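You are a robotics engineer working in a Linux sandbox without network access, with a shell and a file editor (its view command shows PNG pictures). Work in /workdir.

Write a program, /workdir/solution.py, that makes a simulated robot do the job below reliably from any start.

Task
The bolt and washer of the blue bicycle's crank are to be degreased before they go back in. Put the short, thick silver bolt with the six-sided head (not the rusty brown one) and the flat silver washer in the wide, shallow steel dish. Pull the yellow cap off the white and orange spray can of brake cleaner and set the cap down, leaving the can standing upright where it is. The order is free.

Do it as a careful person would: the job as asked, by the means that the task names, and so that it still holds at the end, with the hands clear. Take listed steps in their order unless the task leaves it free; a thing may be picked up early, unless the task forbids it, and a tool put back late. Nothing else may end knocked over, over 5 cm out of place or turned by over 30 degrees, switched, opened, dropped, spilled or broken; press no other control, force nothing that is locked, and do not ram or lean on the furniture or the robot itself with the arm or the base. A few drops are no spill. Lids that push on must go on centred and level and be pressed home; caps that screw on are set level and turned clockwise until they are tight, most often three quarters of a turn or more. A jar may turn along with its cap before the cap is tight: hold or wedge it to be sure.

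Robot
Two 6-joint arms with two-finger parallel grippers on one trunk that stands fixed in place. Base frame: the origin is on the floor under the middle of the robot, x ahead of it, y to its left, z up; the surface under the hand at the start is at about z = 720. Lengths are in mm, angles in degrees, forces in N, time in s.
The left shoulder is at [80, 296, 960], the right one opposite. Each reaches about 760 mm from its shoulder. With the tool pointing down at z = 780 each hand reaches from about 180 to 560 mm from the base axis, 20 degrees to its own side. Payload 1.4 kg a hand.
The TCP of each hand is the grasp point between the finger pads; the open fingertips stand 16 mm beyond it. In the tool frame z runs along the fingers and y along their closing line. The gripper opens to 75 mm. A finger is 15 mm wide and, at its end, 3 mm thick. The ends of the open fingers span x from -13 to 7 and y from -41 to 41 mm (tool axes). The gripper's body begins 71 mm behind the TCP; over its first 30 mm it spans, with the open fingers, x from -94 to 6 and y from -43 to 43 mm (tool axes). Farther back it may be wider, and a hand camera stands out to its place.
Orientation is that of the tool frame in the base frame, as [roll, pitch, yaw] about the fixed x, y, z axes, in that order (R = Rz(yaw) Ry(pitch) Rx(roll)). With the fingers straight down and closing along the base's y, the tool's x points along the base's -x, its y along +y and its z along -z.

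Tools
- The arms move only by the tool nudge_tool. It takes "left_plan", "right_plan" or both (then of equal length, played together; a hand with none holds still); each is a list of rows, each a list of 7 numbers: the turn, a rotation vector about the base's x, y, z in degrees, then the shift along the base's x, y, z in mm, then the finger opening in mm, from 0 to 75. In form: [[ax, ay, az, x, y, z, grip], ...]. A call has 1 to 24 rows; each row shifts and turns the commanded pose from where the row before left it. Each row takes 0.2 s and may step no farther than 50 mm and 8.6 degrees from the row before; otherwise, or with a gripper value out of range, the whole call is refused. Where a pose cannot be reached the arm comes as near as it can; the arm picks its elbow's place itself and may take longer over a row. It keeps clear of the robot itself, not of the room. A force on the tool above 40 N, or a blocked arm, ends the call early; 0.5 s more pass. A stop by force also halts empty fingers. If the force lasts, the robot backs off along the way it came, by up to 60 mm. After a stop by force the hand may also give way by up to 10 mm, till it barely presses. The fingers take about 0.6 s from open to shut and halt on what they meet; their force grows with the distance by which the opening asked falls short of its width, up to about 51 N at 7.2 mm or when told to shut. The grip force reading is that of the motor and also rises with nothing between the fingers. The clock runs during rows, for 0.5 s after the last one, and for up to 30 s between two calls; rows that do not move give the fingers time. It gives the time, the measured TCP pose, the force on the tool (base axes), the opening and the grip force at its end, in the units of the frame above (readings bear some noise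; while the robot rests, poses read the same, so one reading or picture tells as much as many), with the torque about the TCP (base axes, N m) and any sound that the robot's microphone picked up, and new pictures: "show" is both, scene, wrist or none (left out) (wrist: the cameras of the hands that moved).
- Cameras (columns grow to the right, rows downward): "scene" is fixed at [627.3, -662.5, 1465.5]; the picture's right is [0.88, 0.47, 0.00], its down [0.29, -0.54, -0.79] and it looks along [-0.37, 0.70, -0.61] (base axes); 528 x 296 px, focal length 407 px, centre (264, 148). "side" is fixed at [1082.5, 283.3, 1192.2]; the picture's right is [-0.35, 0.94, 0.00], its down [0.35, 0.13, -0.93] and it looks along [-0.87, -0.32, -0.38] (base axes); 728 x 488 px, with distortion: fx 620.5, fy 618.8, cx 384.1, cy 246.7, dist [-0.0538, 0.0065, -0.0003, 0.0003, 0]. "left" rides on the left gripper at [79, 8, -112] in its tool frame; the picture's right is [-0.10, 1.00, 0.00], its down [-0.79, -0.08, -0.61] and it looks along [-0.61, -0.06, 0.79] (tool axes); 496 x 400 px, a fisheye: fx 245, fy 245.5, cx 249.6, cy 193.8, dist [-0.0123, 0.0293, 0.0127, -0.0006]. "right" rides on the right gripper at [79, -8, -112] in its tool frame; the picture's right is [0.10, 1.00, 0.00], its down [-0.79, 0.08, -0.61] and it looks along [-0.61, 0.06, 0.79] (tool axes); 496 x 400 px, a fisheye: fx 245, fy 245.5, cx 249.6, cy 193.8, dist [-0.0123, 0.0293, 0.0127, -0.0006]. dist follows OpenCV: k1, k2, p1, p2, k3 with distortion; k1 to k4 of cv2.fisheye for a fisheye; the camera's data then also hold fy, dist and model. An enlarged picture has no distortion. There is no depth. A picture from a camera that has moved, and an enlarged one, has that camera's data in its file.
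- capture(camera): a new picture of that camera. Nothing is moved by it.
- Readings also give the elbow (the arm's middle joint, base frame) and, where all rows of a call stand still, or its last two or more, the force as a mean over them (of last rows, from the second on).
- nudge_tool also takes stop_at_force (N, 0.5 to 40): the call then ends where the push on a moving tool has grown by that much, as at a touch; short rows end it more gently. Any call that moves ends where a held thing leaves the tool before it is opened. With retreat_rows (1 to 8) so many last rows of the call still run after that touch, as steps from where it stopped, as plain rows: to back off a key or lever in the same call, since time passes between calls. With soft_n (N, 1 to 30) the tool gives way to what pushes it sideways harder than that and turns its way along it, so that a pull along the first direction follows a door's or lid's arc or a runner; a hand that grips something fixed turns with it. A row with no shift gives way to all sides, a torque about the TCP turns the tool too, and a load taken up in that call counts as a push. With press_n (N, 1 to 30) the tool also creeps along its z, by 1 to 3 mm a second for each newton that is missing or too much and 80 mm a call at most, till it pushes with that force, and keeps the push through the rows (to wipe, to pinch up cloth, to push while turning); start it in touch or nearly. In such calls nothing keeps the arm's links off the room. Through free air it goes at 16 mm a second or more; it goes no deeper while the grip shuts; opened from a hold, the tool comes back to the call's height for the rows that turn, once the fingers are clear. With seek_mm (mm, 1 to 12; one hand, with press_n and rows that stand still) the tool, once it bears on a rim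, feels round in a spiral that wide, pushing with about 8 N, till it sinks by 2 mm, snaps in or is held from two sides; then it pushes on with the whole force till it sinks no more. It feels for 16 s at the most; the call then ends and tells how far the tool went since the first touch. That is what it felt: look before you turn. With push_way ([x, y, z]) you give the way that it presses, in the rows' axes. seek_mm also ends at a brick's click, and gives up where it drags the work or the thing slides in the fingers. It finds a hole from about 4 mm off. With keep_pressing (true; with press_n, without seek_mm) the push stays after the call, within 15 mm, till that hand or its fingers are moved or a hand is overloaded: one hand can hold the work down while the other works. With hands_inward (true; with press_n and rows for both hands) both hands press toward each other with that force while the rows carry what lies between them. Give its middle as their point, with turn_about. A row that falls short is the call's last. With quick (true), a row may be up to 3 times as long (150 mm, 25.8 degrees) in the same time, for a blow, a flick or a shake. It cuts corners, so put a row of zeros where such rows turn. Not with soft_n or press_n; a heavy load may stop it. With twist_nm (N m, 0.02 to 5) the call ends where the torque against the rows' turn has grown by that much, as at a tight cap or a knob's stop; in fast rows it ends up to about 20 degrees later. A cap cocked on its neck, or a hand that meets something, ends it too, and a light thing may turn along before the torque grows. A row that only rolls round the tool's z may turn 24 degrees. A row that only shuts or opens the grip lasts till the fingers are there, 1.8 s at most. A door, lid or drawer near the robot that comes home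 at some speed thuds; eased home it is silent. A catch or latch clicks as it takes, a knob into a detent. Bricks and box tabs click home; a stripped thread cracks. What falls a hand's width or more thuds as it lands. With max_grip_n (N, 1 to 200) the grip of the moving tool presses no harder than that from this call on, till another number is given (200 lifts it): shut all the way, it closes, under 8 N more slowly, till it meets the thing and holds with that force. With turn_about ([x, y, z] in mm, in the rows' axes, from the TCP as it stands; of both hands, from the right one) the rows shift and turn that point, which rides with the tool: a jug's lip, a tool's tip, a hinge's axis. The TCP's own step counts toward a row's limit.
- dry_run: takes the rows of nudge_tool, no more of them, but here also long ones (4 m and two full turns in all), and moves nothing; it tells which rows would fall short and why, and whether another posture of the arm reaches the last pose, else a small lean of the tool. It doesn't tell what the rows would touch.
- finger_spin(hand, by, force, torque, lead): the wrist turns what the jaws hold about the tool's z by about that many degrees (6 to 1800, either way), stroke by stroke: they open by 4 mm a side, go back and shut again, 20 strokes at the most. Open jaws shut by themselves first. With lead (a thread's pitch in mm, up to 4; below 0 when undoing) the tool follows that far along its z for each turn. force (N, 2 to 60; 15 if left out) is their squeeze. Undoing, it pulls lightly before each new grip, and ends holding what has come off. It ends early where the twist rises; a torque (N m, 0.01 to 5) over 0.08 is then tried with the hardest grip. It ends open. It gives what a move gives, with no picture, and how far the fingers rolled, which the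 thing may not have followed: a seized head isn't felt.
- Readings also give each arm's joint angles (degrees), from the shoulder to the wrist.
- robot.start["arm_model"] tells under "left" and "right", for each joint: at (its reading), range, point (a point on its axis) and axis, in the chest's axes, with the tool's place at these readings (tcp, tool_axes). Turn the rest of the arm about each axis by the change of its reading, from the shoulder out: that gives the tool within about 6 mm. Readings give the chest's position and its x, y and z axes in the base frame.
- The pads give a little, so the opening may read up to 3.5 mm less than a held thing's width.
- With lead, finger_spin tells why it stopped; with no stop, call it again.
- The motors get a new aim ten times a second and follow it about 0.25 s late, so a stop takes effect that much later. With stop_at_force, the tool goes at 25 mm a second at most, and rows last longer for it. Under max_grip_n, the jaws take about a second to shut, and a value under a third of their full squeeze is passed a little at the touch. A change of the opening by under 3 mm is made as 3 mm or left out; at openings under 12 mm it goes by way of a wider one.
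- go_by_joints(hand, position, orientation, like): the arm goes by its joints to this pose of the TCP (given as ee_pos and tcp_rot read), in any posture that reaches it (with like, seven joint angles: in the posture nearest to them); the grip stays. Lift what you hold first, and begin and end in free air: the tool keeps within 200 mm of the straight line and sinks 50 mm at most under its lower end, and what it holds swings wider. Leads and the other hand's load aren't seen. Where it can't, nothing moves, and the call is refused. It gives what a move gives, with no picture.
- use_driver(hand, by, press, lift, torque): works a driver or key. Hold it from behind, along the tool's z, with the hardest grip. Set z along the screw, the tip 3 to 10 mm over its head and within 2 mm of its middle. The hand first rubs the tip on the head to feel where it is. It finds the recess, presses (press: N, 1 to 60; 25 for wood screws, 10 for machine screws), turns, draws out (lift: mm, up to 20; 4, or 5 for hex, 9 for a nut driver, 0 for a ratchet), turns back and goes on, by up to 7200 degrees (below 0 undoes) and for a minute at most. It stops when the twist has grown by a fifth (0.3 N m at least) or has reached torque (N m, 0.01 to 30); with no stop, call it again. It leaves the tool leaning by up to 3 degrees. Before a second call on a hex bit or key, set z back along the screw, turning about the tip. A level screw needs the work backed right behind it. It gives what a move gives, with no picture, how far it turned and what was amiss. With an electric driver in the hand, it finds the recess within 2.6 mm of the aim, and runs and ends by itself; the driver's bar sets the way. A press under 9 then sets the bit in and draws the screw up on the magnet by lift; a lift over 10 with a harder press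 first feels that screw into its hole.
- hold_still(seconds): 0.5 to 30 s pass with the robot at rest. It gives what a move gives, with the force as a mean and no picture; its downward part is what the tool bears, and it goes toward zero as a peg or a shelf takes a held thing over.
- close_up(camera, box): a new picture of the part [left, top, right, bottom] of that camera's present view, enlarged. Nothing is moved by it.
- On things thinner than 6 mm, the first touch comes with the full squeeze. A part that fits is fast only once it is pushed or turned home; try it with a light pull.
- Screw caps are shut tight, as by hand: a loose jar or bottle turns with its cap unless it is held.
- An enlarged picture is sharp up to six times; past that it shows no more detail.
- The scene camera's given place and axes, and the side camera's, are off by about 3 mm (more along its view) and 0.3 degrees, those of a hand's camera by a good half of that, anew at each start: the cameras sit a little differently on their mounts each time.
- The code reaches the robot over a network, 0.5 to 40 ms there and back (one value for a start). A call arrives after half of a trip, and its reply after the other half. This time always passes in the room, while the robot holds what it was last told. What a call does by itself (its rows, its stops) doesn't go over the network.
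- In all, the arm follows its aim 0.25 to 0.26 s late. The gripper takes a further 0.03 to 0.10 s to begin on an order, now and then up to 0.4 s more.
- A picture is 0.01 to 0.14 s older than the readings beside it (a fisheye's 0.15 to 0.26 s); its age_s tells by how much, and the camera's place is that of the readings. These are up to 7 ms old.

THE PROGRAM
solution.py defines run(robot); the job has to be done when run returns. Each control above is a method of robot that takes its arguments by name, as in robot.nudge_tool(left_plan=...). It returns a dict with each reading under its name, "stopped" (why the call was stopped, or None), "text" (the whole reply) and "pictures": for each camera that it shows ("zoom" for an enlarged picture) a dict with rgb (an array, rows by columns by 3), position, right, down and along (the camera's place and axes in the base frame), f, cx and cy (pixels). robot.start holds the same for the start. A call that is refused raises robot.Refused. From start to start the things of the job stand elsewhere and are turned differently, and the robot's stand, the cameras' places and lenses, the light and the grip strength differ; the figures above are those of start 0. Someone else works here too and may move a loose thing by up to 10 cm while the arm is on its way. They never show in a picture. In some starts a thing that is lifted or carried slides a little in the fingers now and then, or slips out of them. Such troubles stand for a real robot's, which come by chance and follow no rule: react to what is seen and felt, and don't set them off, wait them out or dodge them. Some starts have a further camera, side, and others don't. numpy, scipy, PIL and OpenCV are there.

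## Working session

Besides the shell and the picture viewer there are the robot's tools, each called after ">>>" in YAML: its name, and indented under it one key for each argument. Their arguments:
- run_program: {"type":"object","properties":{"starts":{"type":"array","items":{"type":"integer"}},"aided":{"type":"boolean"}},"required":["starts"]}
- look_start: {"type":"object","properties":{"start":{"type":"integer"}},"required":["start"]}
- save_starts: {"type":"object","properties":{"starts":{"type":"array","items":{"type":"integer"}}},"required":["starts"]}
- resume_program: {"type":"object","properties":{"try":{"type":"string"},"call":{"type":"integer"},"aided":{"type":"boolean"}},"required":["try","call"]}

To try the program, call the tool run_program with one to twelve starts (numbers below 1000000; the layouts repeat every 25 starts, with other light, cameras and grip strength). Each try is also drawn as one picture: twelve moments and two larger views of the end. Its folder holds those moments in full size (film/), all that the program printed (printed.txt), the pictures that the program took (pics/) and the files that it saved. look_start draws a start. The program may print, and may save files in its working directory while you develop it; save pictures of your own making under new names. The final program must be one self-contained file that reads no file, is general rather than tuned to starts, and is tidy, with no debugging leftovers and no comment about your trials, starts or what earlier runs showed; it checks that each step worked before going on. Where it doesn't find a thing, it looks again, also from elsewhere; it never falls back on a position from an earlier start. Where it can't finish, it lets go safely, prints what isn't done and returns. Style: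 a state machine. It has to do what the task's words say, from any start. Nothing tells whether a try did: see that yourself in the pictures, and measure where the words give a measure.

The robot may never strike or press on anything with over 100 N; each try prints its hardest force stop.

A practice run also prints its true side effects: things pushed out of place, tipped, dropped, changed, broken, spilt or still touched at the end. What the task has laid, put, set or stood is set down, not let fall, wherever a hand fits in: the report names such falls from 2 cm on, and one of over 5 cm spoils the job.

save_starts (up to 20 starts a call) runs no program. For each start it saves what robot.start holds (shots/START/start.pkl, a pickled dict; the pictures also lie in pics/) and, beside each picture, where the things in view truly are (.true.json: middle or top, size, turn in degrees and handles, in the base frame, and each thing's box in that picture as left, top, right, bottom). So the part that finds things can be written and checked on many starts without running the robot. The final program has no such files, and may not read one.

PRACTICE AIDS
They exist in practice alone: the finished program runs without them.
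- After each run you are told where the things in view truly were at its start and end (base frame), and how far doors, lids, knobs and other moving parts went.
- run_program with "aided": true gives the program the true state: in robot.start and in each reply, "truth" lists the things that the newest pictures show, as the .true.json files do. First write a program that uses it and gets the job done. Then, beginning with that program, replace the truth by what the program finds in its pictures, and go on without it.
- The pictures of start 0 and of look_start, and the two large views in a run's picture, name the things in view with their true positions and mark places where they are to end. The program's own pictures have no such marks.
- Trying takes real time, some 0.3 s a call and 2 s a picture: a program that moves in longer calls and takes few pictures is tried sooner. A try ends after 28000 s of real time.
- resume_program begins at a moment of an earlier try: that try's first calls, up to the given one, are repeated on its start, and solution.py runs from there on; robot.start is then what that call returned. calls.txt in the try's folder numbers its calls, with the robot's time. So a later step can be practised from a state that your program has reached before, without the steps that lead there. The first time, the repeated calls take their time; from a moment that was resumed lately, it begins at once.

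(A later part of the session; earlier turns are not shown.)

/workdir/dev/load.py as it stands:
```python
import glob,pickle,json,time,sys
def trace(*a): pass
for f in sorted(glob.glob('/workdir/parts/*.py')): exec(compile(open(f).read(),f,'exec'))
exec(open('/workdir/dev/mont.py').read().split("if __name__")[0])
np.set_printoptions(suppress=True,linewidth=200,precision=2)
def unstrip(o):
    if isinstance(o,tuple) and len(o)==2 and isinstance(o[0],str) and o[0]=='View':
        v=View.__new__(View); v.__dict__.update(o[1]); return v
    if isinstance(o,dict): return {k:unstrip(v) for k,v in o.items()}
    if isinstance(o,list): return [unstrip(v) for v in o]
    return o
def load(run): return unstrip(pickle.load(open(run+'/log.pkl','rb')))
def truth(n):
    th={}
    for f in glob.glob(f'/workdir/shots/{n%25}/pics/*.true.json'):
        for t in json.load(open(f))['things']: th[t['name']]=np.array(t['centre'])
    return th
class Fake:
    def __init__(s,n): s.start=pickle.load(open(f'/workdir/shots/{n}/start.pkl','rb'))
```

```bash
cd /workdir && cat parts/55_room.py parts/40_arm.py; cat dev/build.sh; cat dev/e13.py
```

```text
# ---------------------------------------------------------------------------------- planning

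CHEST = np.array([[-150.0, -442.0, 785.0], [173.0, 442.0, 858.0]])
PEDESTALS = np.array([(60.0, y, z, 75.0) for y in (-300, 300) for z in (875, 910, 945)])
STANCE_SCALE = np.array([1.0, 1.0, 1.0, 2.0, 2.5, 2.5])
ARM_BALLS = 9
BODY = ARM_BALLS + len(HAND_BALLS)
COLOURS = {"washer": looks_silver, "bolt": looks_silver, "cap": looks_yellow}


def ball_gaps(first, second):
    """For each set of balls in first, its least gap to the balls of second."""
    gaps = cdist(first[..., :3].reshape(-1, 3), second[:, :3]) - second[:, 3]
    return (gaps.min(1).reshape(first.shape[:2]) - first[..., 3]).min(1)


def box_gaps(balls, box):
    outside = np.maximum(box[0] - balls[..., :3], balls[..., :3] - box[1])
    return np.linalg.norm(outside.clip(min=0), axis=-1) + outside.max(-1).clip(max=0) - balls[..., 3]


def coarse(balls):
    """Fewer and larger balls that hold an arm and its hand."""
    small = balls[:, 3] == 0
    _, index = np.unique(np.round(balls[small, :3] / 25), axis=0, return_index=True)
    return np.vstack([balls[~small], balls[small][index] + (0, 0, 0, 8)])


def between(first, second, step=12.0):
    count = int(np.linalg.norm((second - first) * STANCE_SCALE) / step) + 1
    return np.linspace(first, second, count + 1)[1:]


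def cheapest_path(nodes, prices, passable):
    """A way from the first stance to the second through the others, or None."""
    lengths = cdist(nodes * STANCE_SCALE, nodes * STANCE_SCALE)
    near = lengths <= np.sort(lengths, 1)[:, min(14, len(nodes) - 1), None]
    costs, checked = np.where(near | near.T, (lengths + 1) * (prices[:, None] + prices), np.inf), set()
    for _ in range(300):
        totals, before = dijkstra(costs, indices=0, return_predecessors=True)
        if np.isinf(totals[1]):
            break
        path = [1]
        while path[0]:
            path.insert(0, before[path[0]])
        legs = set(itertools.pairwise(path)) - checked
        blocked = [leg for leg in legs if not passable(*nodes[list(leg)])]
        checked |= legs.difference(blocked)
        for leg in blocked:
            costs[leg] = costs[leg[::-1]] = np.inf
        if not blocked:
            return straightened(list(nodes[path]), passable)
    return None


def straightened(path, passable):
    for last in range(len(path) - 1, 1, -1):
        if passable(path[0], path[last]):
            return path[:1] + straightened(path[last:], passable)
    return path[:1] + straightened(path[1:], passable) if len(path) > 1 else path


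class Room:
    """What stands on the top, how clear of it a stance is, and ways through it."""

    RADII = {"can": CAN_RADIUS, "cap": 40.0, "dish": DISH_RADIUS, "bolt": 14.0, "washer": 14.0}
    TOPS = {"can": 88.0, "cap": 36.0, "bolt": 15.5}

    def __init__(self, rig):
        self.rig, self.things, self.capped, self.shunned = rig, {}, True, []
        self.random = np.random.default_rng(0)

    def floor(self, place):
        """How far above the top a thing rests at this place."""
        in_dish = "dish" in self.things and apart(place, self.things["dish"].place) < DISH_FLOOR_RADIUS
        return DISH_FLOOR if in_dish else 0.0

    def on_can(self, place):
        return "can" in self.things and apart(place, self.things["can"].place) < 45

    def shape_of(self, name, place):
        if name == "can":
            return CAN if self.capped else BARE_CAN
        if name == "cap" and self.on_can(place):
            return PERCHED_CAP
        return DISH if name == "dish" else LOOSE[name].raised(self.floor(place))

    def spared(self, name):
        """The things that the fingers may touch while they work on the named one."""
        perched = name == "cap" and name in self.things and self.on_can(self.things[name].place)
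        return {name, "can"} if perched else {name}

    def gaps(self, balls, name):
        """How far the balls are from the named thing."""
        thing, (x, y, z, radius) = self.things[name], np.moveaxis(balls, -1, 0)
        out = np.hypot(x - thing.place[0], y - thing.place[1])
        if name == "dish":
            height = np.minimum(z - TABLE, DISH_HEIGHT)
            wall = np.interp(height, [DISH_FLOOR, DISH_HEIGHT], [DISH_FLOOR_RADIUS, DISH_RADIUS])
            under_floor = (out < wall) & (height < DISH_FLOOR / 2)
            return np.hypot(out - wall, z - TABLE - height) * ~under_floor - radius - 2
        beside, above = out - self.RADII[name], z - thing.place[2] - self.TOPS[name]
        return np.where(np.minimum(beside, above) > 0, np.hypot(beside, above), np.maximum(beside, above)) - radius

    def in_sight(self, view, point, radius=0.0):
        """Whether neither the can nor the dish's wall hides a low point, or that radius about it, from the camera."""
        ray = np.pad(np.linspace(point, view.place, 200), ((0, 0), (0, 1)))
        return point[2] >= TABLE + DISH_HEIGHT or all(self.gaps(ray, name).min() > radius
                                                      for name in ("can", "dish") if name in self.things)

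    def best_fit(self, name, views, places, reach, votes=1, doubt=None):
        """The named thing's best fit within reach (in its grains) of one of the places, less the doubt in it."""
        def fit(place, reach):
            shape = self.shape_of(name, place)
            middle, reach = np.r_[place[:2], TABLE + shape.lies[0][0]], reach * shape.grain
            chosen = best_views(views, middle, shape.size + reach / 2)
            chosen = ([view for view in chosen if self.in_sight(view, middle)] or chosen)[:2 * votes]
            if not chosen:
                return Found(middle, UP, 0.0)
            found = fit_shape(chosen, shape, place, reach, votes)
            taken = name in LOOSE and any(apart(self.things[other].place, found.place) < 7
                                          for other in LOOSE if other != name and other in self.things)
            if taken or (doubt and name in COLOURS and not COLOURS[name](chosen, found.place)):
                return replace(found, fit=0.0)
            return replace(found, fit=found.fit - doubt(found)) if doubt else found

        best = max((fit(place, reach) for place in places), key=lambda found: found.fit)
        return fit(best.place, 10) if best.fit > 0 else best

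    def shift(self, name, found):
        """Note a thing's new place; the dish takes along what lies in it."""
        for other, thing in self.things.items():
            if name == "dish" and other in LOOSE and self.floor(thing.place):
                self.things[other] = replace(thing, place=thing.place + found.place - self.things[name].place)
        self.things[name] = found

    def unclaimed(self, places, margin=0.0, but=None):
        """Which of the places lie by that margin away from the known things."""
        free = np.ones(places.shape[:-1], bool)
        for name, thing in self.things.items():
            if name != but:
                free &= apart(places, thing.place) > self.RADII[name] + margin
        return free

    def unobstructed(self, view, name):
        """The view without the parts in which the arms or the can may hide the named thing."""
        view, bodies = copy.copy(view), []
        view.free = view.free.copy()
        if view.fisheye is None:
            corners = np.vstack([np.eye(3), -np.eye(3)])
            for arm in self.rig.arms:
                balls = [ball[:3] + ball[3] * corners for ball in arm.solve(arm.pose[None])[2][0]]
                bodies += [np.vstack(pair) for pair in itertools.pairwise(balls)]
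                bodies += [carry(arm.pose, part) for part in hand_parts(arm.width)]
        if name != "can" and "can" in self.things:
            can = self.things["can"]
            nearer = apart(can.place, view.place) < apart(self.things[name].place, view.place)
            if nearer and view.shows(can.place, 50) > 0.4:
                bodies.append(CAN.points(can))
        view.hide(bodies, 2)
        return view

    def clearance(self, arm, stances, opening, working_on=None, alone=False):
        """The least gap (mm) between the arm and anything else, and the joints' leeway (degrees).

        While a hand works on something, its fingers and its load may touch that and the top.
        """
        stances = np.atleast_2d(stances)
        if len(stances) > 100:
            return np.hstack([self.clearance(arm, stances[first:first + 100], opening, working_on, alone)
                              for first in range(0, len(stances), 100)])
        balls, leeway = arm.balls(stance_pose(stances), opening)
        x, y, z, radius = np.moveaxis(balls, -1, 0)
        strict = np.arange(x.shape[1]) < (BODY if working_on else np.inf)
        unknown = np.maximum(abs(y) - 430, x - 740) + radius > 0
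        gaps = np.where(strict, z - radius - TABLE - np.where(unknown, 80, 8), np.inf)
        for name in set(self.things) - {"washer"}:
            gap = self.gaps(balls, name)
            gaps = np.minimum(gaps, np.where(strict | (name not in self.spared(working_on)), gap, np.inf))
        gaps = np.minimum(gaps, box_gaps(balls, CHEST)).min(1)
        gaps = np.minimum(gaps, ball_gaps(balls[:, ARM_BALLS:], PEDESTALS))
        if not alone:
            other = self.rig.other(arm)
            gaps = np.minimum(gaps, ball_gaps(balls, coarse(other.balls(other.pose[None], other.width)[0][0])) - 10)
        return gaps, leeway

    def merit(self, arm, stances, opening, working_on, approach):
        """How good the stances are to work in, with these (ahead, up) steps free; below 0 is unusable."""
        merit = np.full(len(stances), -np.inf)
        usable = arm.solve(stance_pose(stances))[1] > 4
        if usable.any():
            gaps, leeway = np.min([self.clearance(arm, shifted(stances[usable], ahead=ahead, up=up), opening,
                                                  working_on, alone=True)
                                   for ahead, up in [(0, 0), *approach]], 0)
            value = 100 + 2 * np.minimum(gaps, 22) + 1.5 * np.minimum(leeway, 14)
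            wrist = abs(arm.solve(stance_pose(stances[usable]))[0][:, 4:] - (90, 0))
            merit[usable] = np.where((gaps > 5) & (leeway > 4), value - 0.08 * wrist.sum(1), -np.inf)
        for failed in self.shunned:
            merit -= 25 * np.exp(-(((stances - failed) * STANCE_SCALE / 50) ** 2).sum(1))
        return merit

    def route(self, arm, goal):
        """Stances that lead the arm to the goal clear of everything; a load is kept low."""
        ends, opening = np.array([arm.stance, goal], float), arm.width
        end_gaps, end_leeway = self.clearance(arm, ends, opening)

        def passable(stances, margin):
            gaps, leeway = self.clearance(arm, stances, opening)
            away = cdist(stances * STANCE_SCALE, ends * STANCE_SCALE)
            needed = np.maximum(end_gaps - 2 + 0.15 * away, np.minimum(end_gaps - 2 + 0.4 * away, 0)).min(1)
            return (gaps > np.minimum(margin, needed)) & (leeway > np.minimum(4, (end_leeway - 1 + 0.02 * away).min(1)))

        for margin, count in ((18, 0), (18, 500), (12, 900), (7, 1500)):
            nodes = self.waypoints(ends, count)
            nodes = np.vstack([ends, nodes[passable(nodes, margin)]]) if count else ends
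            heights = np.maximum(nodes[:, 2] - ends[:, 2].max(), 0) * bool(len(arm.load))
            path = cheapest_path(nodes, 1 + heights / 20, lambda *leg: passable(between(*leg), margin).all())
            if path:
                trace("route", arm.name, margin, count, np.round(path).tolist())  #DBG
                return np.vstack([between(*leg, 24.0) for leg in itertools.pairwise(path)])
        raise Trouble(f"the {arm.name} hand has no clear way")

    def waypoints(self, ends, count):
        shares = self.random.random((count, 1))
        nodes = ends[0] + shares * (ends[1] - ends[0]) + self.random.normal(size=(count, 6)) * (110, 70, 0, 20, 10, 0)
        nodes[:, 2] += self.random.choice([0, 0, 30, 70, 130, 190], count)
        lifted = [shifted(end, ahead=-back, up=up) for end in ends for back in (0, 60) for up in (25, 60, 120, 180)]
        return np.vstack([nodes, *lifted])


# ---------------------------------------------------------------------------------- the arms

FINGER_PROFILE = ((16, -5, 3), (8, -12, 5), (-2, -21, 7), (-13, -31, 12), (-25, -42, 18),
                  (-36, -55, 23), (-45, -72, 28), (-52, -94, 29))
HAND_BALLS = np.array(
    [(x, y, z, 0) for x in np.linspace(-94, 7, 7) for y in np.linspace(-45, 45, 7) for z in (-55, -82)]
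    + [(-88, 0, -98, 16), (-44, 0, -95, 32), (-44, 0, -120, 32), (88, 0, -120, 19)]
    + [(x, 0, -121, 8) for x in (0, 20, 40, 60)], float)


def finger_points(opening, side):
    """Points on one finger in the tool frame; its profile gives (z, least x, thickness)."""
    return np.array([(x, side * (opening / 2 + y), z) for z, least, thick in FINGER_PROFILE
                     for x in np.linspace(least, 7, int((7 - least) / 14) + 2) for y in (0, thick)])


def hand_parts(opening):
    palm = HAND_BALLS[HAND_BALLS[:, 3] == 0, :3]
    stem = np.vstack([circle(32, 12) + (-44, 0, z) for z in (-82, -100, -130, -160)])
    fingers = [finger_points(opening, side) for side in (-1, 1)]
    return [palm, stem] + [f[f[:, 2] >= -13] for f in fingers] + [f[f[:, 2] <= -13] for f in fingers]


def hand_balls(opening):
    """Balls (x, y, z, radius) that hold the hand, the fingers last, in the tool frame."""
    fingers = np.vstack([finger_points(opening, side) for side in (-1, 1)])
    return np.vstack([HAND_BALLS, np.pad(fingers, ((0, 0), (0, 1)))])


def pinching(point, angles, depth):
    """Stances with these angles in which the lowest depth mm of the fingers flank a point."""
    x, z = np.mgrid[-21:6.6:0.25, -2:16.1:0.25]
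    blade = x >= np.interp(z, *np.array(FINGER_PROFILE)[::-1, :2].T)
    tilts, index = np.unique(np.radians(angles[:, 1]), return_inverse=True)
    sin, cos = np.sin(tilts)[:, None], np.cos(tilts)[:, None]
    ahead, up = z[blade] * sin - x[blade] * cos, -z[blade] * cos - x[blade] * sin
    low = up < up.min(1, keepdims=True) + depth
    ahead, up, lean = ((ahead * low).sum(1) / low.sum(1))[index], up.min(1)[index], np.radians(angles[:, 2])
    stances = np.column_stack([np.tile(point, (len(angles), 1)), angles])
    return shifted(stances, ahead=-ahead, aside=up * np.sin(lean), up=-up * np.cos(lean))


class Kinematics:
    """A six-joint arm: a turntable, three pitch joints, then the wrist's yaw and roll."""

    JOINTS = [0, 1, 3, 4, 5, 6]
    SQUARE = np.array([0.0, 0.0, 90.0, 0.0, 90.0, 0.0])

    def __init__(self, model, chest):
        self.at = np.array(model["at"])[self.JOINTS]
        self.limits = np.array(model["range"])[self.JOINTS]
        self.pivots = np.array(model["point"])[self.JOINTS] + chest
        self.axes = np.array(model["axis"])[self.JOINTS]
        self.tool = pose(Rotation.from_matrix(np.array(model["tool_axes"]).T).as_matrix(),
                         np.array(model["tcp"]) + chest)
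        links = self.links(self.SQUARE[None])[:, 0]
        pivots = np.array([carry(link, pivot[None])[0] for link, pivot in zip(links, self.pivots)])
        axes = np.einsum("nij,nj->ni", links[:, :3, :3], self.axes)
        flat = pivots[:, 0] + 1j * pivots[:, 2]
        self.base = pivots[0, :2]
        self.shoulder = flat[1] - self.base[0]
        self.upper, self.fore = flat[2] - flat[1], flat[3] - flat[2]
        self.stretched = self.SQUARE[2] + np.degrees(np.angle(self.fore / self.upper))
        self.wrist_length = pivots[4, 0] - pivots[3, 0]
        self.wrist = carry(np.linalg.inv(links[5] @ self.tool), np.r_[pivots[4, :2], pivots[5, 2]][None])
        self.signs = np.sign([axes[0, 2], axes[1, 1], axes[2, 1], axes[3, 1], axes[4, 2], axes[5, 0]])

    def links(self, joints):
        frame, frames = np.eye(4), []
        for pivot, axis, change in zip(self.pivots, self.axes, (joints - self.at).T):
            rotation = turn(change[:, None] * axis)
            frame = frame @ pose(rotation, pivot - rotation @ pivot)
            frames.append(frame)
        return np.array(frames)

    def forward(self, joints):
        return self.links(joints)[5] @ self.tool

    def levers(self, joints):
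        """The TCP's shift (m) and turn (radians) for each radian of each joint."""
        links = self.links(joints[None])[:, 0]
        pivots = carry(links, self.pivots[:, None])[:, 0]
        axes = np.einsum("nij,nj->ni", links[:, :3, :3], self.axes)
        return np.hstack([np.cross(axes, (links[5] @ self.tool)[:3, 3] - pivots) / 1000, axes])

    def inverse(self, frames):
        """The joints for these tool poses, and balls that hold the arm; it stretches toward what is too far."""
        wrist = carry(frames, self.wrist)[:, 0]
        outward = wrist[:, 0] - self.base[0] + 1j * (wrist[:, 1] - self.base[1])
        swing = np.angle(outward)
        local = np.swapaxes(turn(np.outer(np.degrees(swing), [0, 0, 1])), 1, 2) @ frames[:, :3, :3]
        pitch, yaw = np.arctan2(-local[:, 2, 2], local[:, 0, 2]), np.arcsin(np.clip(local[:, 1, 2], -1, 1))
        roll = np.arctan2(local[:, 1, 0], local[:, 1, 1])
        forward = np.exp(-1j * pitch)
        hand = abs(outward) + 1j * wrist[:, 2]
        span = hand - self.wrist_length * forward - self.shoulder
        upper, fore = abs(self.upper), abs(self.fore)
        cosine = (upper ** 2 + abs(span) ** 2 - fore ** 2) / (2 * upper * abs(span))
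        elbow = upper * np.exp(1j * (np.angle(span) + np.arccos(np.clip(cosine, -1, 1))))
        first, second = -np.angle(elbow / self.upper), -np.angle((span - elbow) / self.fore)
        angles = np.column_stack([swing, first, second - first, pitch - second, yaw, roll])
        middles = [hand, hand + 45j * forward, hand - self.wrist_length * forward / 2]
        middles += [self.shoulder + elbow + share * (span - elbow) for share in (1, 0.8, 0.6, 0.4, 0.2, 0)]
        middles = np.column_stack(middles)
        level = middles.real * np.exp(1j * swing)[:, None]
        radii = np.broadcast_to([38.0, 44.0, 42.0, 50.0] + [42.0] * 5, level.shape)
        balls = np.stack([level.real + self.base[0], level.imag + self.base[1], middles.imag, radii], -1)
        return self.SQUARE + self.signs * np.degrees(angles), balls


class Arm:
    """One arm: its readings, what the pictures tell of their error, and its moves."""

    PRIOR = np.r_[[3.0] * 6, [0.4] * 3, 6.0, 6.0, 1.5]
    STIFFNESS = np.array([80.0, 80.0, 80.0, 10.0, 10.0, 10.0])
    PIVOT = pose(np.eye(3), [450.0, 0.0, TABLE])

    def __init__(self, rig, name):
        start = rig.robot.start
        self.rig, self.name, self.side = rig, name, 1 if name == "left" else -1
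        self.model = Kinematics(start["arm_model"][name], np.array(start["chest position"]))
        self.mount = np.linalg.inv(self.reading) @ View(start["pictures"][name]).pose
        self.offsets, self.frame = np.zeros(6), np.eye(4)
        self.sightings = []
        self.aim, self.grip = self.modelled, OPEN
        self.load = np.zeros((0, 4))

    @property
    def reading(self):
        angles = self.rig.state[self.name + "_tcp_rot"]
        return pose(Rotation.from_euler("xyz", angles, degrees=True).as_matrix(),
                    self.rig.state[self.name + "_ee_pos"])

    @property
    def width(self):
        return self.rig.state[self.name + "_gripper_width"]

    @property
    def holds(self):
        return len(self.load) > 0 and self.width > 0.7

    @property
    def joints(self):
        return self.model.inverse(self.reading[None])[0][0]

    @property
    def modelled(self):
        return self.model.forward(self.joints[None])[0]

    @property
    def pose(self):
        return self.frame @ self.model.forward(self.joints[None] + self.offsets)[0]

    @property
    def stance(self):
        return pose_stance(self.pose)

    def learn(self, true_pose):
        """Fit the joints' offsets to all sightings, and make the newest one hold exactly."""
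        self.sightings.append((self.joints, true_pose))
        joints, seen = (np.array(column) for column in zip(*self.sightings))

        def misfit(errors):
            frame = moved(self.PIVOT, errors[6:]) @ np.linalg.inv(self.PIVOT)
            expected = frame @ self.model.forward(joints + errors[:6])
            return np.r_[(expected - seen)[:, :3, 3].ravel(), 4 * turn_between(seen, expected).ravel(),
                         errors / self.PRIOR]

        self.offsets = least_squares(misfit, np.r_[self.offsets, np.zeros(6)], loss="soft_l1").x[:6]
        self.frame = true_pose @ np.linalg.inv(self.model.forward(joints[-1:] + self.offsets)[0])

    def remount(self, error):
        """Take the camera to sit elsewhere on the hand, by this much in the tool frame."""
        self.mount = pose(np.eye(3), error) @ self.mount
        if self.sightings:
            self.sightings = [(joints, seen @ pose(np.eye(3), -error)) for joints, seen in self.sightings]
            self.frame = self.pose @ pose(np.eye(3), -error) @ np.linalg.inv(self.pose) @ self.frame

    def solve(self, frames):
        """For true poses: the joints to ask for, how far they are from any limit, the arm's balls."""
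        joints, balls = self.model.inverse(np.linalg.inv(self.frame) @ frames)
        joints = joints - self.offsets
        spare = np.minimum(joints - self.model.limits[:, 0], self.model.limits[:, 1] - joints).min(1)
        balls[..., :3] = carry(self.frame, balls[..., :3])
        return joints, np.minimum(spare, (joints[:, 2] - self.model.stretched - 12) / 2), balls

    def balls(self, frames, opening):
        """Balls that hold the arm, the hand and its load at these poses, and the joints' leeway."""
        _, leeway, arm = self.solve(frames)
        hand = np.vstack([hand_balls(opening), self.load])
        radii = np.broadcast_to(hand[:, 3:], (len(frames), len(hand), 1))
        return np.concatenate([arm, np.dstack([carry(frames, hand[:, :3]), radii])], 1), leeway

    def lowest(self, stances, opening):
        """The height of the lowest point of the fingers and their load in these stances."""
        points = np.vstack([hand_balls(opening)[len(HAND_BALLS):], self.load])[:, :3]
        return carry(stance_pose(stances), points)[..., 2].min(1)

    def rows(self, start, joints, step):
        """Rows that lead from a pose, given as the readings do, through these postures."""
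        rows = []
        for frame in self.model.forward(joints):
            change = np.r_[turn_between(start, frame), frame[:3, 3] - start[:3, 3]]
            count = int(max(np.linalg.norm(change[:3]) / 7, np.linalg.norm(change[3:]) / step)) + 1
            rows += [np.r_[change / count, self.grip].tolist()] * count
            start = frame
        return rows

    def still(self, count):
        return [[0.0] * 6 + [float(self.grip)]] * count

    def play(self, rows, **options):
        for first in range(0, len(rows), 24):
            self.rig.nudge({self: rows[first:first + 24]}, **options)

    def move(self, stances, step=30.0):
        self.play(self.rows(self.aim, self.solve(stance_pose(np.atleast_2d(stances)))[0], step) + self.still(1))
        if np.linalg.norm((self.aim - self.modelled)[:3, 3]) > 30:
            raise Trouble(f"the {self.name} hand fell short of its place")

    def creep(self, stance, way=-UP, beyond=0.0):
        """Close in on the stance along a way, or pass it by beyond; tell whether the hand met something.

        The steps never turn back, so the joints' friction stays on one side, and each of them
        takes up a part of the error across the way.
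        """
        goal, distances, steps = stance_pose(stance), [], []
        for _ in range(40):
            here = self.pose
            error, twist = goal[:3, 3] - here[:3, 3], turn_between(here, goal)
            distances.append(error @ way)
            trace("creep", self.name, error, twist)  #DBG
            if distances[-1] + beyond < 0.8:
                return False
            if len(steps) >= 3 and distances[-4] - distances[-1] < max(1.2, 0.2 * sum(steps[-3:])):
                return True
            steps.append(min(np.clip(distances[-1] / 3, 2.5, 8.0), max(distances[-1] + beyond, 1.5)))
            across = error - distances[-1] * way
            change = np.r_[0.5 * twist * (abs(twist) > 0.8), steps[-1] * way + 0.6 * across]
            self.play(self.rows(self.modelled, self.solve(moved(here, change)[None])[0], 5.0) + self.still(1))
        raise Trouble(f"the {self.name} hand does not get to its place")

    def strained(self, joints, up=0.0, pitch=0.0):
        """What to ask of the soft joints to push up (N) and twist about y (N m) from this posture."""
        asked = joints + np.degrees(self.model.levers(joints) @ [0, 0, up, 0, pitch, 0] / self.STIFFNESS)
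        return np.clip(asked, self.model.limits[:, 0] + 1, self.model.limits[:, 1] - 1)

    def lead(self, joints, asked):
        """How far ahead of the TCP its command lies; the robot takes too much of that for a blocked arm."""
        return np.linalg.norm(np.subtract(*self.model.forward(np.array([asked, joints]))[:, :3, 3]))

    def press(self, force):
        """Stay in place and press down with this force."""
        self.rig.ask({self: self.strained(self.joints, -force)})

        if opening != self.grip:
            self.grip = opening
            self.play(self.still(3))

    def take(self, points, grasp):
        """Count these points as the hand's load; grasp is the pose in which it gripped them."""
        self.load = np.pad(carry(np.linalg.inv(grasp), points), ((0, 0), (0, 1)))

    def let_go(self, opening):
        """Stop pressing, open the fingers and tell where the load is."""
        place = carry(self.pose, self.load[:, :3]).mean(0) if len(self.load) else self.pose[:3, 3]
        self.load = self.load[:0]
        self.press(0.0)
        self.set_grip(opening)
        return place


#!/bin/bash
# dev/build.sh [final] [extra.py]
cd /workdir
if [ "$1" = final ]; then cat parts/*.py | grep -v '#DBG$' > solution.py
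else cat parts/*.py dev/harness.py $1 > solution.py; fi
python3 -m py_compile solution.py && wc -l solution.py
class Faulty(Job):
    def destination(self):
        if self.faults.get(self.task)!="place": return Job.destination(self)
        arm=self.arm; c=self.things[self.centre].place
        for r in ((60,64,70,76) if self.centre=="can" else (92,96,102)):
            spots=np.r_[c[:2],TABLE]+circle(r,24); spots=spots[self.room.unclaimed(spots,25,but=self.centre)&(spots[:,0]<590)&(spots[:,0]>250)]
            st,m=self.settings(arm,spots,[t for t in (0,12,24,36,44,48,51) if abs(t-self.tilt)<36])
            ok=np.isfinite(m)
            if ok.sum()>2: return st[self.rng.choice(np.nonzero(ok)[0])]
        self.faults.pop(self.task); return Job.destination(self)
    def check_part(self):
        global SHOVE
        if self.faults.get(self.task)!="place": return Job.check_part(self)
        f=self.sight(self.watch(self.arm),55); c=self.things[self.centre].place; r=apart(f.place,c)
        self.way=unit(np.r_[(c-f.place)[:2],0])
        SHOVE=r-(45 if self.centre=="can" else 78)-(12 if self.task=="bolt" else 0)
        opts=[(m.max(),a,s[m.argmax()]) for a in self.rig.arms for s,m in [self.shoves(a,self.way)]]
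        m,arm,stance=max(opts,key=lambda o:o[0])
        print("INJECTED",self.task,"near",self.centre,"r %.0f"%r,"inward",m>0)
        if np.isinf(m): SHOVE=50.; self.faults.pop(self.task); return self.choose
        self.arm,self.stance,self.opening=arm,stance,0.; self.faults[self.task]="in"
        return self.approach
    def shove(self):
        global SHOVE
        inward=self.faults.pop(self.task,None)
        f=self.things[self.task]; print("shove" if not inward else "inward",self.task,f,"r %.0f"%apart(f.place,self.things[self.centre].place),self.way[:2],self.stance[3:].round())
        try: return Job.shove(self)
        finally: SHOVE=50.
    def plan_pick(self):
        global SHOVE
        if self.faults.get(self.task)=="in": SHOVE=50.; self.faults.pop(self.task)
        return Job.plan_pick(self)
    def pinch(self):
        f=self.things[self.task]; r=apart(f.place,self.things[self.centre].place)
        if self.task not in self.faults: print("pinch",self.task,f,"r %.0f"%r,self.stance[3:].round())
        return Job.pinch(self)
def MAIN(robot):
    J=Faulty(robot); J.rng=np.random.default_rng(int(abs(robot.start["left_ee_pos"][0])*10))
    J.faults={"bolt":"place","washer":"place"}; J.centre=CENTRE; J.done.add("cap")
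    J.run()
```

```bash
cd /workdir && sed -n 282,345p parts/60_job.py; cat dev/feas.py; cat dev/feas2.py; cat dev/edit.py
```

```text
            stances, merits = self.pinches(arm, self.things[self.task])
            if self.task != "cap":
                ends, end_merits = self.settings(arm, self.dish_spots(), range(0, 51, 5))
                change = abs(stances[:, 4, None] - ends[:, 4])
                merits += np.where(change <= 25, end_merits - 0.5 * change, -np.inf).max(1).clip(min=100)
            options.append((merits.max(), arm, stances[merits.argmax()]))
            trace("option", arm.name, float(merits.max()), stances[merits.argmax()])  #DBG
        merit, self.arm, self.stance = max(options, key=lambda option: option[0])
        self.opening = OPENINGS[self.task]
        return self.approach if np.isfinite(merit) else self.plan_shove

    def shoves(self, arm, way):
        """The stances from which shut fingers could shove the task's part this way, with their merits.

        The fingertips start behind the bolt, or in the washer's hole.
        """
        place, run_up = self.things[self.task].place, RUN_UPS[self.task]
        angles = fan(arm, place, range(-90, 91, 15), range(0, 46, 15), (0, -18, 18, -36, 36))
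        stances = pinching(np.r_[place[:2], TABLE + self.room.floor(place)] - run_up * way, angles, 1.0)
        merits = [self.room.merit(arm, stances + np.r_[gone * way, 0, 0, 0], 0.0, self.task, [(0, 32), (0, 100)])
                  for gone in np.linspace(0, run_up + SHOVE, 4)]
        return stances, np.min(merits, 0) - 0.3 * abs(angles[:, 2])

    def plan_shove(self):
        """A part that lies too near the can or the dish to be pinched is shoved into the open."""
        thing, options = self.things[self.task], []
        for way in circle(1.0, 12) if self.task in RUN_UPS else ():
            shoved = replace(thing, place=thing.place + SHOVE * way)
            gain = max(self.pinches(arm, replace(shoved, axis=UP))[1].max() for arm in self.rig.arms)
            for arm in self.rig.arms:
                stances, merits = self.shoves(arm, way)
                options.append((merits.max() + max(gain, 0), arm, stances[merits.argmax()], way))
                trace("shove option", arm.name, way, float(gain), float(merits.max()), stances[merits.argmax()])  #DBG
        options = [option for option in options if np.isfinite(option[0])]
        if not options:
            raise Trouble(f"no hand can get at the {self.task}")
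        _, self.arm, self.stance, self.way = max(options, key=lambda option: option[0])
        self.opening = 0.0
        return self.approach

    def approach(self):
        arm = self.arm
        self.rest(self.rig.other(arm))
        if arm.grip != self.opening or arm.stance[2] > CRUISE - 50 or apart(arm.stance, self.stance) > 80:
            self.go_above(arm, self.stance)
            arm.set_grip(self.opening)
            self.watch(arm)
            if not self.still_clear(arm, self.stance, arm.grip, self.task):
                return self.plan_pick
        for height in (100, 60 if self.task == "cap" else 32):
            self.go(arm, shifted(self.stance, up=height))
            if not self.aim():
                return self.plan_pick
        self.landings = 0
        return self.descend if self.opening else self.shove

    def shove(self):
        arm = self.arm
        arm.creep(self.stance, beyond=8.0)
        arm.press(3.0)
        trace("down", arm.stance - self.stance)  #DBG
        self.rig.look(arm)  #DBG
        arm.creep(np.r_[self.stance[:2], arm.stance[2] - 0.5, self.stance[3:]]
                  + np.r_[(RUN_UPS[self.task] + SHOVE) * self.way, 0, 0, 0], self.way)
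# feasibility of pinches around the can / dish: feas.py start thing centre
exec(open('dev/load.py').read())
def trace(*a): pass
def keep(*a,**k): pass
n=int(sys.argv[1]); task=sys.argv[2]; centre=sys.argv[3]; t=truth(n)
J=Job(Fake(n)); J.task=task
J.things['can']=Found(np.r_[t['brake cleaner can'][:2],808],UP,1.); J.things['dish']=Found(np.r_[t['parts dish'][:2],762],UP,1.)
print('can',J.things['can'].place,'dish',J.things['dish'].place)
rs=(44,50,56,62,70,80,95,110) if centre=='can' else (72,80,86,92,100,110,125)
print('az  ',*['%8d'%r for r in rs])
for az in range(0,360,30):
    row=[]
    for r in rs:
        p=J.things[centre].place[:2]+r*np.array([np.cos(np.radians(az)),np.sin(np.radians(az))])
        J.things[task]=Found(np.r_[p,729.3 if task=='bolt' else 721],UP,1.)
        st,m=map(np.concatenate,zip(*[J.pinches(a,J.things[task]) for a in J.rig.arms]))
        ok=np.isfinite(m); up=ok&(st[:,5]==0)
        cover=len(set(np.round(st[up,3]%180/15).astype(int)%12))
        row.append('%3d %d %2d'%(up.sum(),min(9,(ok&(abs(st[:,5])==10)).sum()),cover))
    print('%3d '%az,*row,sep='|',flush=True)
# feasibility of shoves: feas2.py start thing centre
exec(open('dev/load.py').read())
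def trace(*a): pass
def keep(*a,**k): pass
n=int(sys.argv[1]); task=sys.argv[2]; centre=sys.argv[3]; t=truth(n)
J=Job(Fake(n)); J.task=task
J.things['can']=Found(np.r_[t['brake cleaner can'][:2],808],UP,1.); J.things['dish']=Found(np.r_[t['parts dish'][:2],762],UP,1.)
print(task,'can',J.things['can'].place,'dish',J.things['dish'].place)
rs=(43,50,58,70) if centre=='can' else (75,82,90)
for az in range(0,360,45):
    row=[]
    for r in rs:
        p=J.things[centre].place[:2]+r*np.array([np.cos(np.radians(az)),np.sin(np.radians(az))])
        J.things[task]=Found(np.r_[p,729.3 if task=='bolt' else 721],UP,1.)
        t0=time.time()
        if J.plan_pick()==J.approach: row.append('%3d pinch t%2d l%3d         '%(r,*J.stance[4:])); continue
        try:
            J.plan_shove(); row.append('%3d way%4d t%2d l%3d %s %2.0fs'%(r,(np.degrees(np.arctan2(J.way[1],J.way[0]))-az+180)%360-180,*J.stance[4:],J.arm.name[0],time.time()-t0))
        except Trouble: row.append('%3d none                   '%r)
    print('%3d '%az,*row,sep='|',flush=True)
def edit(p,*pairs):
    s=open('/workdir/parts/'+p).read()
    for a,b in pairs:
        assert s.count(a)>=1,(p,a); s=s.replace(a,b)
    open('/workdir/parts/'+p,'w').write(s)
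def cut(p,a,b):
    s=open('/workdir/parts/'+p).read(); i=s.index(a); return s[i:s.index(b,i)]
```

```bash
cd /workdir && cat parts/50_rig.py parts/10_geometry.py; sed -n 1,140p parts/30_finding.py; cat dev/harness.py
```

```text
class Rig:
    """The robot with its newest readings, its two arms and its cameras."""

    def __init__(self, robot):
        self.robot, self.state = robot, dict(robot.start)
        self.scene = View(robot.start["pictures"]["scene"])
        self.left, self.right = Arm(self, "left"), Arm(self, "right")
        self.arms = (self.left, self.right)
        self.scene_error = np.zeros(6)
        self.map, self.sounds = None, set()

    def other(self, arm):
        return self.left if arm is self.right else self.right

    def nudge(self, plans, **options):
        """Play rows for one arm or both, and keep track of the poses that they command."""
        reply = self.robot.nudge_tool(**{arm.name + "_plan": rows for arm, rows in plans.items()}, **options)
        self.state.update(reply)
        self.sounds.update(re.findall(r"\w+", " ".join(re.findall("heard: (.*)", reply["text"]))))
        for arm, rows in plans.items():
            for row in rows:
                arm.aim = moved(arm.aim, np.array(row[:6]))
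        hindrance = reply["stopped"] or ("out of reach" in reply["text"] and "a pose is out of reach")
        if hindrance:
            for arm in self.arms if reply["stopped"] else plans:
                arm.aim = arm.modelled
            raise Trouble(f"a move was stopped: {hindrance}")

    def ask(self, postures):
        """Command these joint angles for one arm, or for both together."""
        plans = {arm: arm.rows(arm.aim, joints[None], 10.0) for arm, joints in postures.items()}
        count = max(map(len, plans.values())) + 1
        self.nudge({arm: rows + arm.still(count - len(rows)) for arm, rows in plans.items()})

    def enlarge(self, camera, box):
        return View(self.robot.close_up(camera=camera, box=box)["pictures"]["zoom"])

    def scene_view(self):
        view = View(self.robot.capture(camera="scene")["pictures"]["scene"])
        view.pose = moved(view.pose, self.scene_error)
        return view

    def scene_tiles(self, area, zoom, height=0.0):
        points = grid(area, 8, TABLE + height).reshape(-1, 3)
        tiles = [self.enlarge("scene", box) for box in tile_boxes(self.scene, points, zoom)]
        for tile in tiles:
            tile.pose = moved(tile.pose, self.scene_error)
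        return tiles

    @staticmethod
    def as_hand_view(arm, view, border):
        view.pose = arm.pose @ arm.mount
        view.hide([carry(arm.pose, part) for part in hand_parts(arm.width)], border)
        return view

    def locate(self, arm, view):
        """Learn from a picture of its camera where the hand truly is; tell whether that worked."""
        self.as_hand_view(arm, view, 5)
        located = (bool(arm.sightings) and self.map.locate(view, True)) or self.map.locate(view, False)
        seen = view.pose @ np.linalg.inv(arm.mount)
        trace("locate", arm.name, located, seen[:3, 3], seen[:3, 3] - arm.pose[:3, 3], turn_between(arm.pose, seen))  #DBG
        if located:
            arm.learn(seen)
        return located

    def look(self, arm):
        self.state.update(self.robot.capture(camera=arm.name))
        view = View(self.state["pictures"][arm.name])
        view.located = self.locate(arm, view)
        return view

    def hand_tiles(self, arm, view, area, zoom):
        """Enlarged pictures of the part of the area that the hand's camera sees well."""
        points = grid(area, 8).reshape(-1, 3)
        points = points[(view.pixel_size(points) < 2.2) & (unit(points - view.place) @ view.pose[:3, 2] > 0.6)]
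        return [self.as_hand_view(arm, self.enlarge(arm.name, box), 8) for box in tile_boxes(view, points, zoom)]

    def fingertip_view(self, arm):
        view = View(self.robot.start["pictures"][arm.name])
        view.pose = arm.mount
        tips = view.project(np.array([[x, y, 16.0] for x in (-12, 24) for y in (-52, 52)]))
        view = self.enlarge(arm.name, np.r_[tips.min(0), tips.max(0)].astype(int).tolist())
        view.pose = arm.mount
        return view


"""Put the crank bolt and its washer in the steel dish and take the cap off the spray can.

The scene camera gives a top-down map of the speckled work top. Each picture of a hand camera is
laid on that map, which tells where the hand truly is, whatever its joints read. The things are
found by fitting their outlines to the pictures. A state machine (Job) then does the three parts.

Lengths are in mm, angles in degrees. A stance is (x, y, z, heading, tilt, lean): the place of the
TCP, with the fingers raised by tilt from straight down toward heading, and leaning to its side.
"""
import copy
import itertools
import re
from dataclasses import dataclass, replace

import cv2
import numpy as np
from scipy import ndimage
from scipy.optimize import least_squares
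from scipy.sparse.csgraph import dijkstra
from scipy.spatial.distance import cdist
from scipy.spatial.transform import Rotation

TABLE = 720.0
WORK_AREA = (190, 780, -420, 460)

CAN_RADIUS, CAP_FOOT, CAP_HEIGHT = 33.0, 130.0, 46.0
DISH_RADIUS, DISH_FLOOR_RADIUS, DISH_HEIGHT, DISH_FLOOR = 74.0, 63.0, 42.0, 13.0
WASHER_RADIUS, WASHER_HOLE = 11.0, 4.2

OPEN = 75.0
SEEN_TIP = np.array([5.4, 2.4, 16.0])
UP = np.array([0.0, 0.0, 1.0])
FINGERS_DOWN = np.diag([-1.0, 1.0, -1.0])


class Trouble(Exception):
    """A step did not work out."""


BAD_DATA = (cv2.error, ValueError, LookupError)


# ---------------------------------------------------------------------------------- geometry

def pose(rotation, position):
    rotation = np.asarray(rotation, float)
    result = np.zeros(rotation.shape[:-2] + (4, 4))
    result[..., :3, :3], result[..., :3, 3], result[..., 3, 3] = rotation, position, 1.0
    return result


def turn(vector):
    return Rotation.from_rotvec(np.array(vector, float), degrees=True).as_matrix()


def turn_between(first, second):
    relative = second[..., :3, :3] @ np.swapaxes(first[..., :3, :3], -1, -2)
    return Rotation.from_matrix(relative).as_rotvec(degrees=True)


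def moved(base, change):
    """The pose turned about its own place by change[:3] and shifted by change[3:]."""
    return pose(turn(change[:3]) @ base[:3, :3], base[:3, 3] + change[3:])


def carry(frame, points):
    return points @ np.swapaxes(frame[..., :3, :3], -1, -2) + frame[..., None, :3, 3]


def stance_pose(stance):
    stance = np.asarray(stance, float)
    rotation = Rotation.from_euler("ZXY", stance[..., [3, 5, 4]] * (1, 1, -1), degrees=True)
    return pose(rotation.as_matrix() @ FINGERS_DOWN, stance[..., :3])


def pose_stance(frame):
    heading, lean, tilt = Rotation.from_matrix(frame[:3, :3] @ FINGERS_DOWN).as_euler("ZXY", degrees=True)
    return np.r_[frame[:3, 3], heading, -tilt, lean]


def shifted(stance, ahead=0.0, aside=0.0, up=0.0):
    """The stance moved along its heading, to the left of it and upward."""
    result = np.array(stance, float)
    heading = np.radians(result[..., 3])
    result[..., 0] += ahead * np.cos(heading) - aside * np.sin(heading)
    result[..., 1] += ahead * np.sin(heading) + aside * np.cos(heading)
    result[..., 2] += up
    return result


def level_way(stance):
    return np.array([np.cos(np.radians(stance[3])), np.sin(np.radians(stance[3])), 0.0])


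def apart(first, second):
    return np.linalg.norm(first[..., :2] - second[..., :2], axis=-1)


def circle(radius, count):
    angles = np.linspace(0, 2 * np.pi, count, endpoint=False)
    return radius * np.column_stack([np.cos(angles), np.sin(angles), 0 * angles])


def grid(area, step, z=TABLE):
    xs, ys = np.arange(area[0], area[1], step), np.arange(area[2], area[3], step)
    points = np.empty((len(xs), len(ys), 3), np.float32)
    points[..., 0], points[..., 1], points[..., 2] = xs[:, None], ys[None], z
    return points


def around(centre, reach):
    return centre[0] - reach, centre[0] + reach, centre[1] - reach, centre[1] + reach


# ---------------------------------------------------------------------------------- finding things

@dataclass(frozen=True)
class Shape:
    """A thing made of coaxial cylinders (from, to, radius) about its middle.

    rings are further circles (along the axis, radius) that show as edges. lies lists the ways
    in which it can rest, as (height of the middle, rise of the axis). marks are level circles
    (height, radius) to look for all over the top. grain is the mm per pixel at which it is fitted.
    A hollow thing shows its lower rings only through its mouth, which has that radius.
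    A head (from, to, radius) is a six-sided prism.
    """
    name: str
    solids: tuple
    rings: tuple
    lies: tuple
    marks: tuple
    grain: float
    least_fit: float
    mouth: float = 0.0
    head: tuple = ()

    @property
    def circles(self):
        return [(z, radius) for low, high, radius in self.solids for z in (low, high)] + list(self.rings)

    @property
    def rounded(self):
        """The shape with a round head, which fits roughly however the head is turned."""
        if not self.head:
            return self
        return replace(self, solids=self.solids + ((*self.head[:2], 0.94 * self.head[2]),), head=())

    @property
    def size(self):
        return max(np.hypot(z, radius) for z, radius in self.circles)

    def raised(self, floor):
        return replace(self, lies=tuple((height + floor, rise) for height, rise in self.lies),
                       marks=tuple((height + floor, radius) for height, radius in self.marks))

    def points(self, found):
        """Points on the thing's circles, where it was found."""
        rotation = Rotation.align_vectors([found.axis], [UP])[0].as_matrix()
        points = np.vstack([circle(radius, 10) + (0, 0, z) for z, radius in self.rounded.circles])
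        return points @ rotation.T + found.place

    def attitudes(self, near=None):
        """The heights and rotations in which the thing can rest: all, or in fine steps near an axis."""
        headings, rolls = (range(0, 360, 15), [0]) if near is None else (range(0, 360, 6), range(0, 60, 12))
        for height, rise in self.lies:
            for heading, roll in itertools.product([0] if abs(rise) == 90 else headings, rolls):
                rotation = Rotation.from_euler("ZYZ", [heading, 90 - rise, roll], degrees=True).as_matrix()
                if near is None or rotation[:, 2] @ near > 0.965:
                    yield height, rotation

    def edges(self, eye):
        """Short lines along the edges that are seen from eye, all in the thing's own frame."""
        lines, spacing = [], 2 * self.grain
        bearing, distance = np.arctan2(eye[1], eye[0]), np.hypot(*eye[:2])
        for z, radius in self.circles:
            ring = circle(radius, int(2 * np.pi * radius / spacing)) + (0, 0, z)
            lines.append(np.stack([ring, np.roll(ring, 1, 0)], 1))
        for (low, high, radius), side in itertools.product(self.solids, (-1, 1)):
            if distance > radius:
                angle = bearing + side * np.arccos(radius / distance)
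                flank = radius * np.array([np.cos(angle), np.sin(angle), 0])
                lines.append(dashes(flank + low * UP, flank + high * UP, spacing))
        if self.head:
            lower, upper = (circle(self.head[2], 6) + z * UP for z in self.head[:2])
            ends = (lower, upper), (lower, np.roll(lower, 1, 0)), (upper, np.roll(upper, 1, 0))
            lines += [dashes(start, end, spacing) for starts, stops in ends for start, end in zip(starts, stops)]
        lines = np.vstack(lines)
        middles = lines.mean(1)
        ways = unit(eye - middles)
        sight = middles + np.linspace(0.05, 1.4, 30)[:, None, None] ** 2 * self.size * ways
        radial, hidden = np.hypot(sight[..., 0], sight[..., 1]), np.zeros(len(lines), bool)
        bodies = [(low, high, radius - radial) for low, high, radius in self.solids]
        if self.head:
            faces = circle(1, 12)[1::2]
            bodies.append((*self.head[:2], faces[0, 0] * self.head[2] - (sight @ faces.T).max(-1)))
        for low, high, depth in bodies:
            hidden |= ((sight[..., 2] > low) & (sight[..., 2] < high) & (depth > 0.2)).any(0)
        if self.mouth:
            passing = middles - ways * middles[:, 2:] / ways[:, 2:]
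            hidden |= np.linalg.norm(passing, axis=1) > self.mouth + 0.5
        return lines[~hidden]


WASHER = Shape("washer", (), ((0.8, WASHER_RADIUS), (0.8, WASHER_HOLE)), ((1.0, 90),),
               ((2.0, WASHER_RADIUS), (2.0, WASHER_HOLE)), 0.4, 0.66)
BOLT = Shape("bolt", ((-15.5, -1.0, 4.0), (-1.0, 1.0, 9.5)), (),
             ((15.5, 90), (8.5, -90), (9.1, 22), (9.5, 11), (9.5, 0), (9.5, -9), (9.3, -18)),
             ((24.0, 7.5), (15.5, 9.5)), 0.45, 0.38, head=(1.0, 8.5, 8.1))
DISH = Shape("dish", (), ((0.0, DISH_RADIUS), (DISH_FLOOR - DISH_HEIGHT, DISH_FLOOR_RADIUS)),
             ((DISH_HEIGHT, 90),), ((DISH_HEIGHT, DISH_RADIUS),), 1.0, 0.38, DISH_RADIUS)
CAN = Shape("can", ((-85.0, 42.0, 32.0), (42.0, 86.5, 32.0)), (), ((88.0, 90),), (), 0.9, 0.4)
BARE_CAN = replace(CAN, solids=CAN.solids[:1], marks=((CAP_FOOT, 32.0),))
CAP = Shape("cap", ((-23.0, 22.0, 32.5),), (), ((23.0, 90), (33.0, 0)), (), 0.9, 0.4)
PERCHED_CAP = replace(CAP, lies=tuple((CAP_FOOT + 23.5, rise) for rise in range(90, 30, -10)))
LOOSE = {shape.name: shape for shape in (WASHER, BOLT, CAP)}


@dataclass
class Found:
    place: np.ndarray
    axis: np.ndarray
    fit: float


def unit(vectors):
    return vectors / np.linalg.norm(vectors, axis=-1, keepdims=True)


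def dashes(start, end, spacing):
    points = np.linspace(start, end, int(np.linalg.norm(end - start) / spacing) + 2)
    return np.stack([points[:-1], points[1:]], 1)


def edge_field(rgb, seen, floor):
    """Each pixel's edge as a doubled direction, of length one where the edge is distinct."""
    image = blur(np.log(rgb.astype(np.float32) + 12), 1.0)
    down, right = (cv2.Sobel(image, cv2.CV_32F, *order, scale=1 / 8) for order in ((0, 1), (1, 0)))
    field = np.dstack([(down ** 2 - right ** 2).mean(2), 2 * (down * right).mean(2)])
    strength = (down ** 2 + right ** 2).mean(2)
    usable = cv2.erode(seen.astype(np.uint8), np.ones((5, 5), np.uint8))
    return field * (usable / (strength + floor ** 2))[..., None]


def stencil(lines, half):
    """What edge_field shows of these lines, which are in pixels from the stencil's middle."""
    way = (lines[:, 1] - lines[:, 0]) @ [1, 1j]
    doubled = -way ** 2 / (abs(way) + 1e-9) / abs(way).sum()
    result, places = np.zeros((2 * half + 1,) * 2, complex), lines.mean(1) + half
    for corner in itertools.product((0, 1), repeat=2):
        index = np.floor(places).astype(int) + corner
        np.add.at(result, tuple(np.clip(index, 0, 2 * half).T), doubled * (1 - abs(index - places)).prod(1))
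    return np.dstack([result.real, result.imag]).astype(np.float32)




# ---- development harness
import pickle, time, traceback, resource
np.set_printoptions(suppress=True, linewidth=220, precision=2)
LOG = {"looks": []}
TRACE = []
CALLS = [0, 0.0]
def trace(*a):
    TRACE.append("[%d %.0f] " % (CALLS[0], CALLS[1]) + " ".join("%.2f" % x if isinstance(x, float) else str(x) for x in a))
Found.__repr__ = lambda f: "<%s%s fit %.2f>" % (f.place.round(1), "" if f.axis[2] > .99 else f.axis.round(2), f.fit)
def keep(tag, **what):
    LOG["looks"].append(dict(tag=tag, call=CALLS[0], **what))
def strip(o):
    if isinstance(o, View): return ("View", dict(o.__dict__))
    if isinstance(o, Found): return dict(o.__dict__)
    if isinstance(o, dict): return {k: strip(v) for k, v in o.items()}
    if isinstance(o, (list, tuple)): return [strip(v) for v in o]
    return o
class Spy:
    def __init__(self, robot):
        self._r = robot; self.start = robot.start; self.Refused = robot.Refused
    def __getattr__(self, name):
        f = getattr(self._r, name)
        def call(**k):
            r = f(**k); CALLS[0] += 1
            if "time" in r: CALLS[1] = r["time"]
            if name == "nudge_tool":
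                for s in ("left", "right"):
                    if s + "_plan" in k:
                        extra = [l for l in r["text"].splitlines() if any(w in l for w in ("sound", "hear", "short", "left the"))]
                        trace("   nudge", s, len(k[s + "_plan"]), np.array(r[s + "_ee_pos"]), "F", np.array(r[s + "_ft_force"]), "w", r[s + "_gripper_width"], "g", r[s + "_grasp_force"], r["stopped"] or "", *extra)
            if r.get("truth"): LOG.setdefault("truth", []).append((CALLS[0], r["truth"]))
            return r
        return call
MAIN = run
def run(robot):
    t0 = time.time()
    try:
        MAIN(Spy(robot))
    except Exception:
        print(traceback.format_exc()[-1500:])
    finally:
        open("trace.txt", "w").write("\n".join(TRACE) + "\n")
        print("peak MB", resource.getrusage(0).ru_maxrss // 1024, end=" ")
        pickle.dump(strip(LOG), open("log.pkl", "wb"))
        print("calls %d, robot time %.0f, real %.0f, cpu %.0f" % (CALLS[0], CALLS[1], time.time() - t0, time.process_time()))
```

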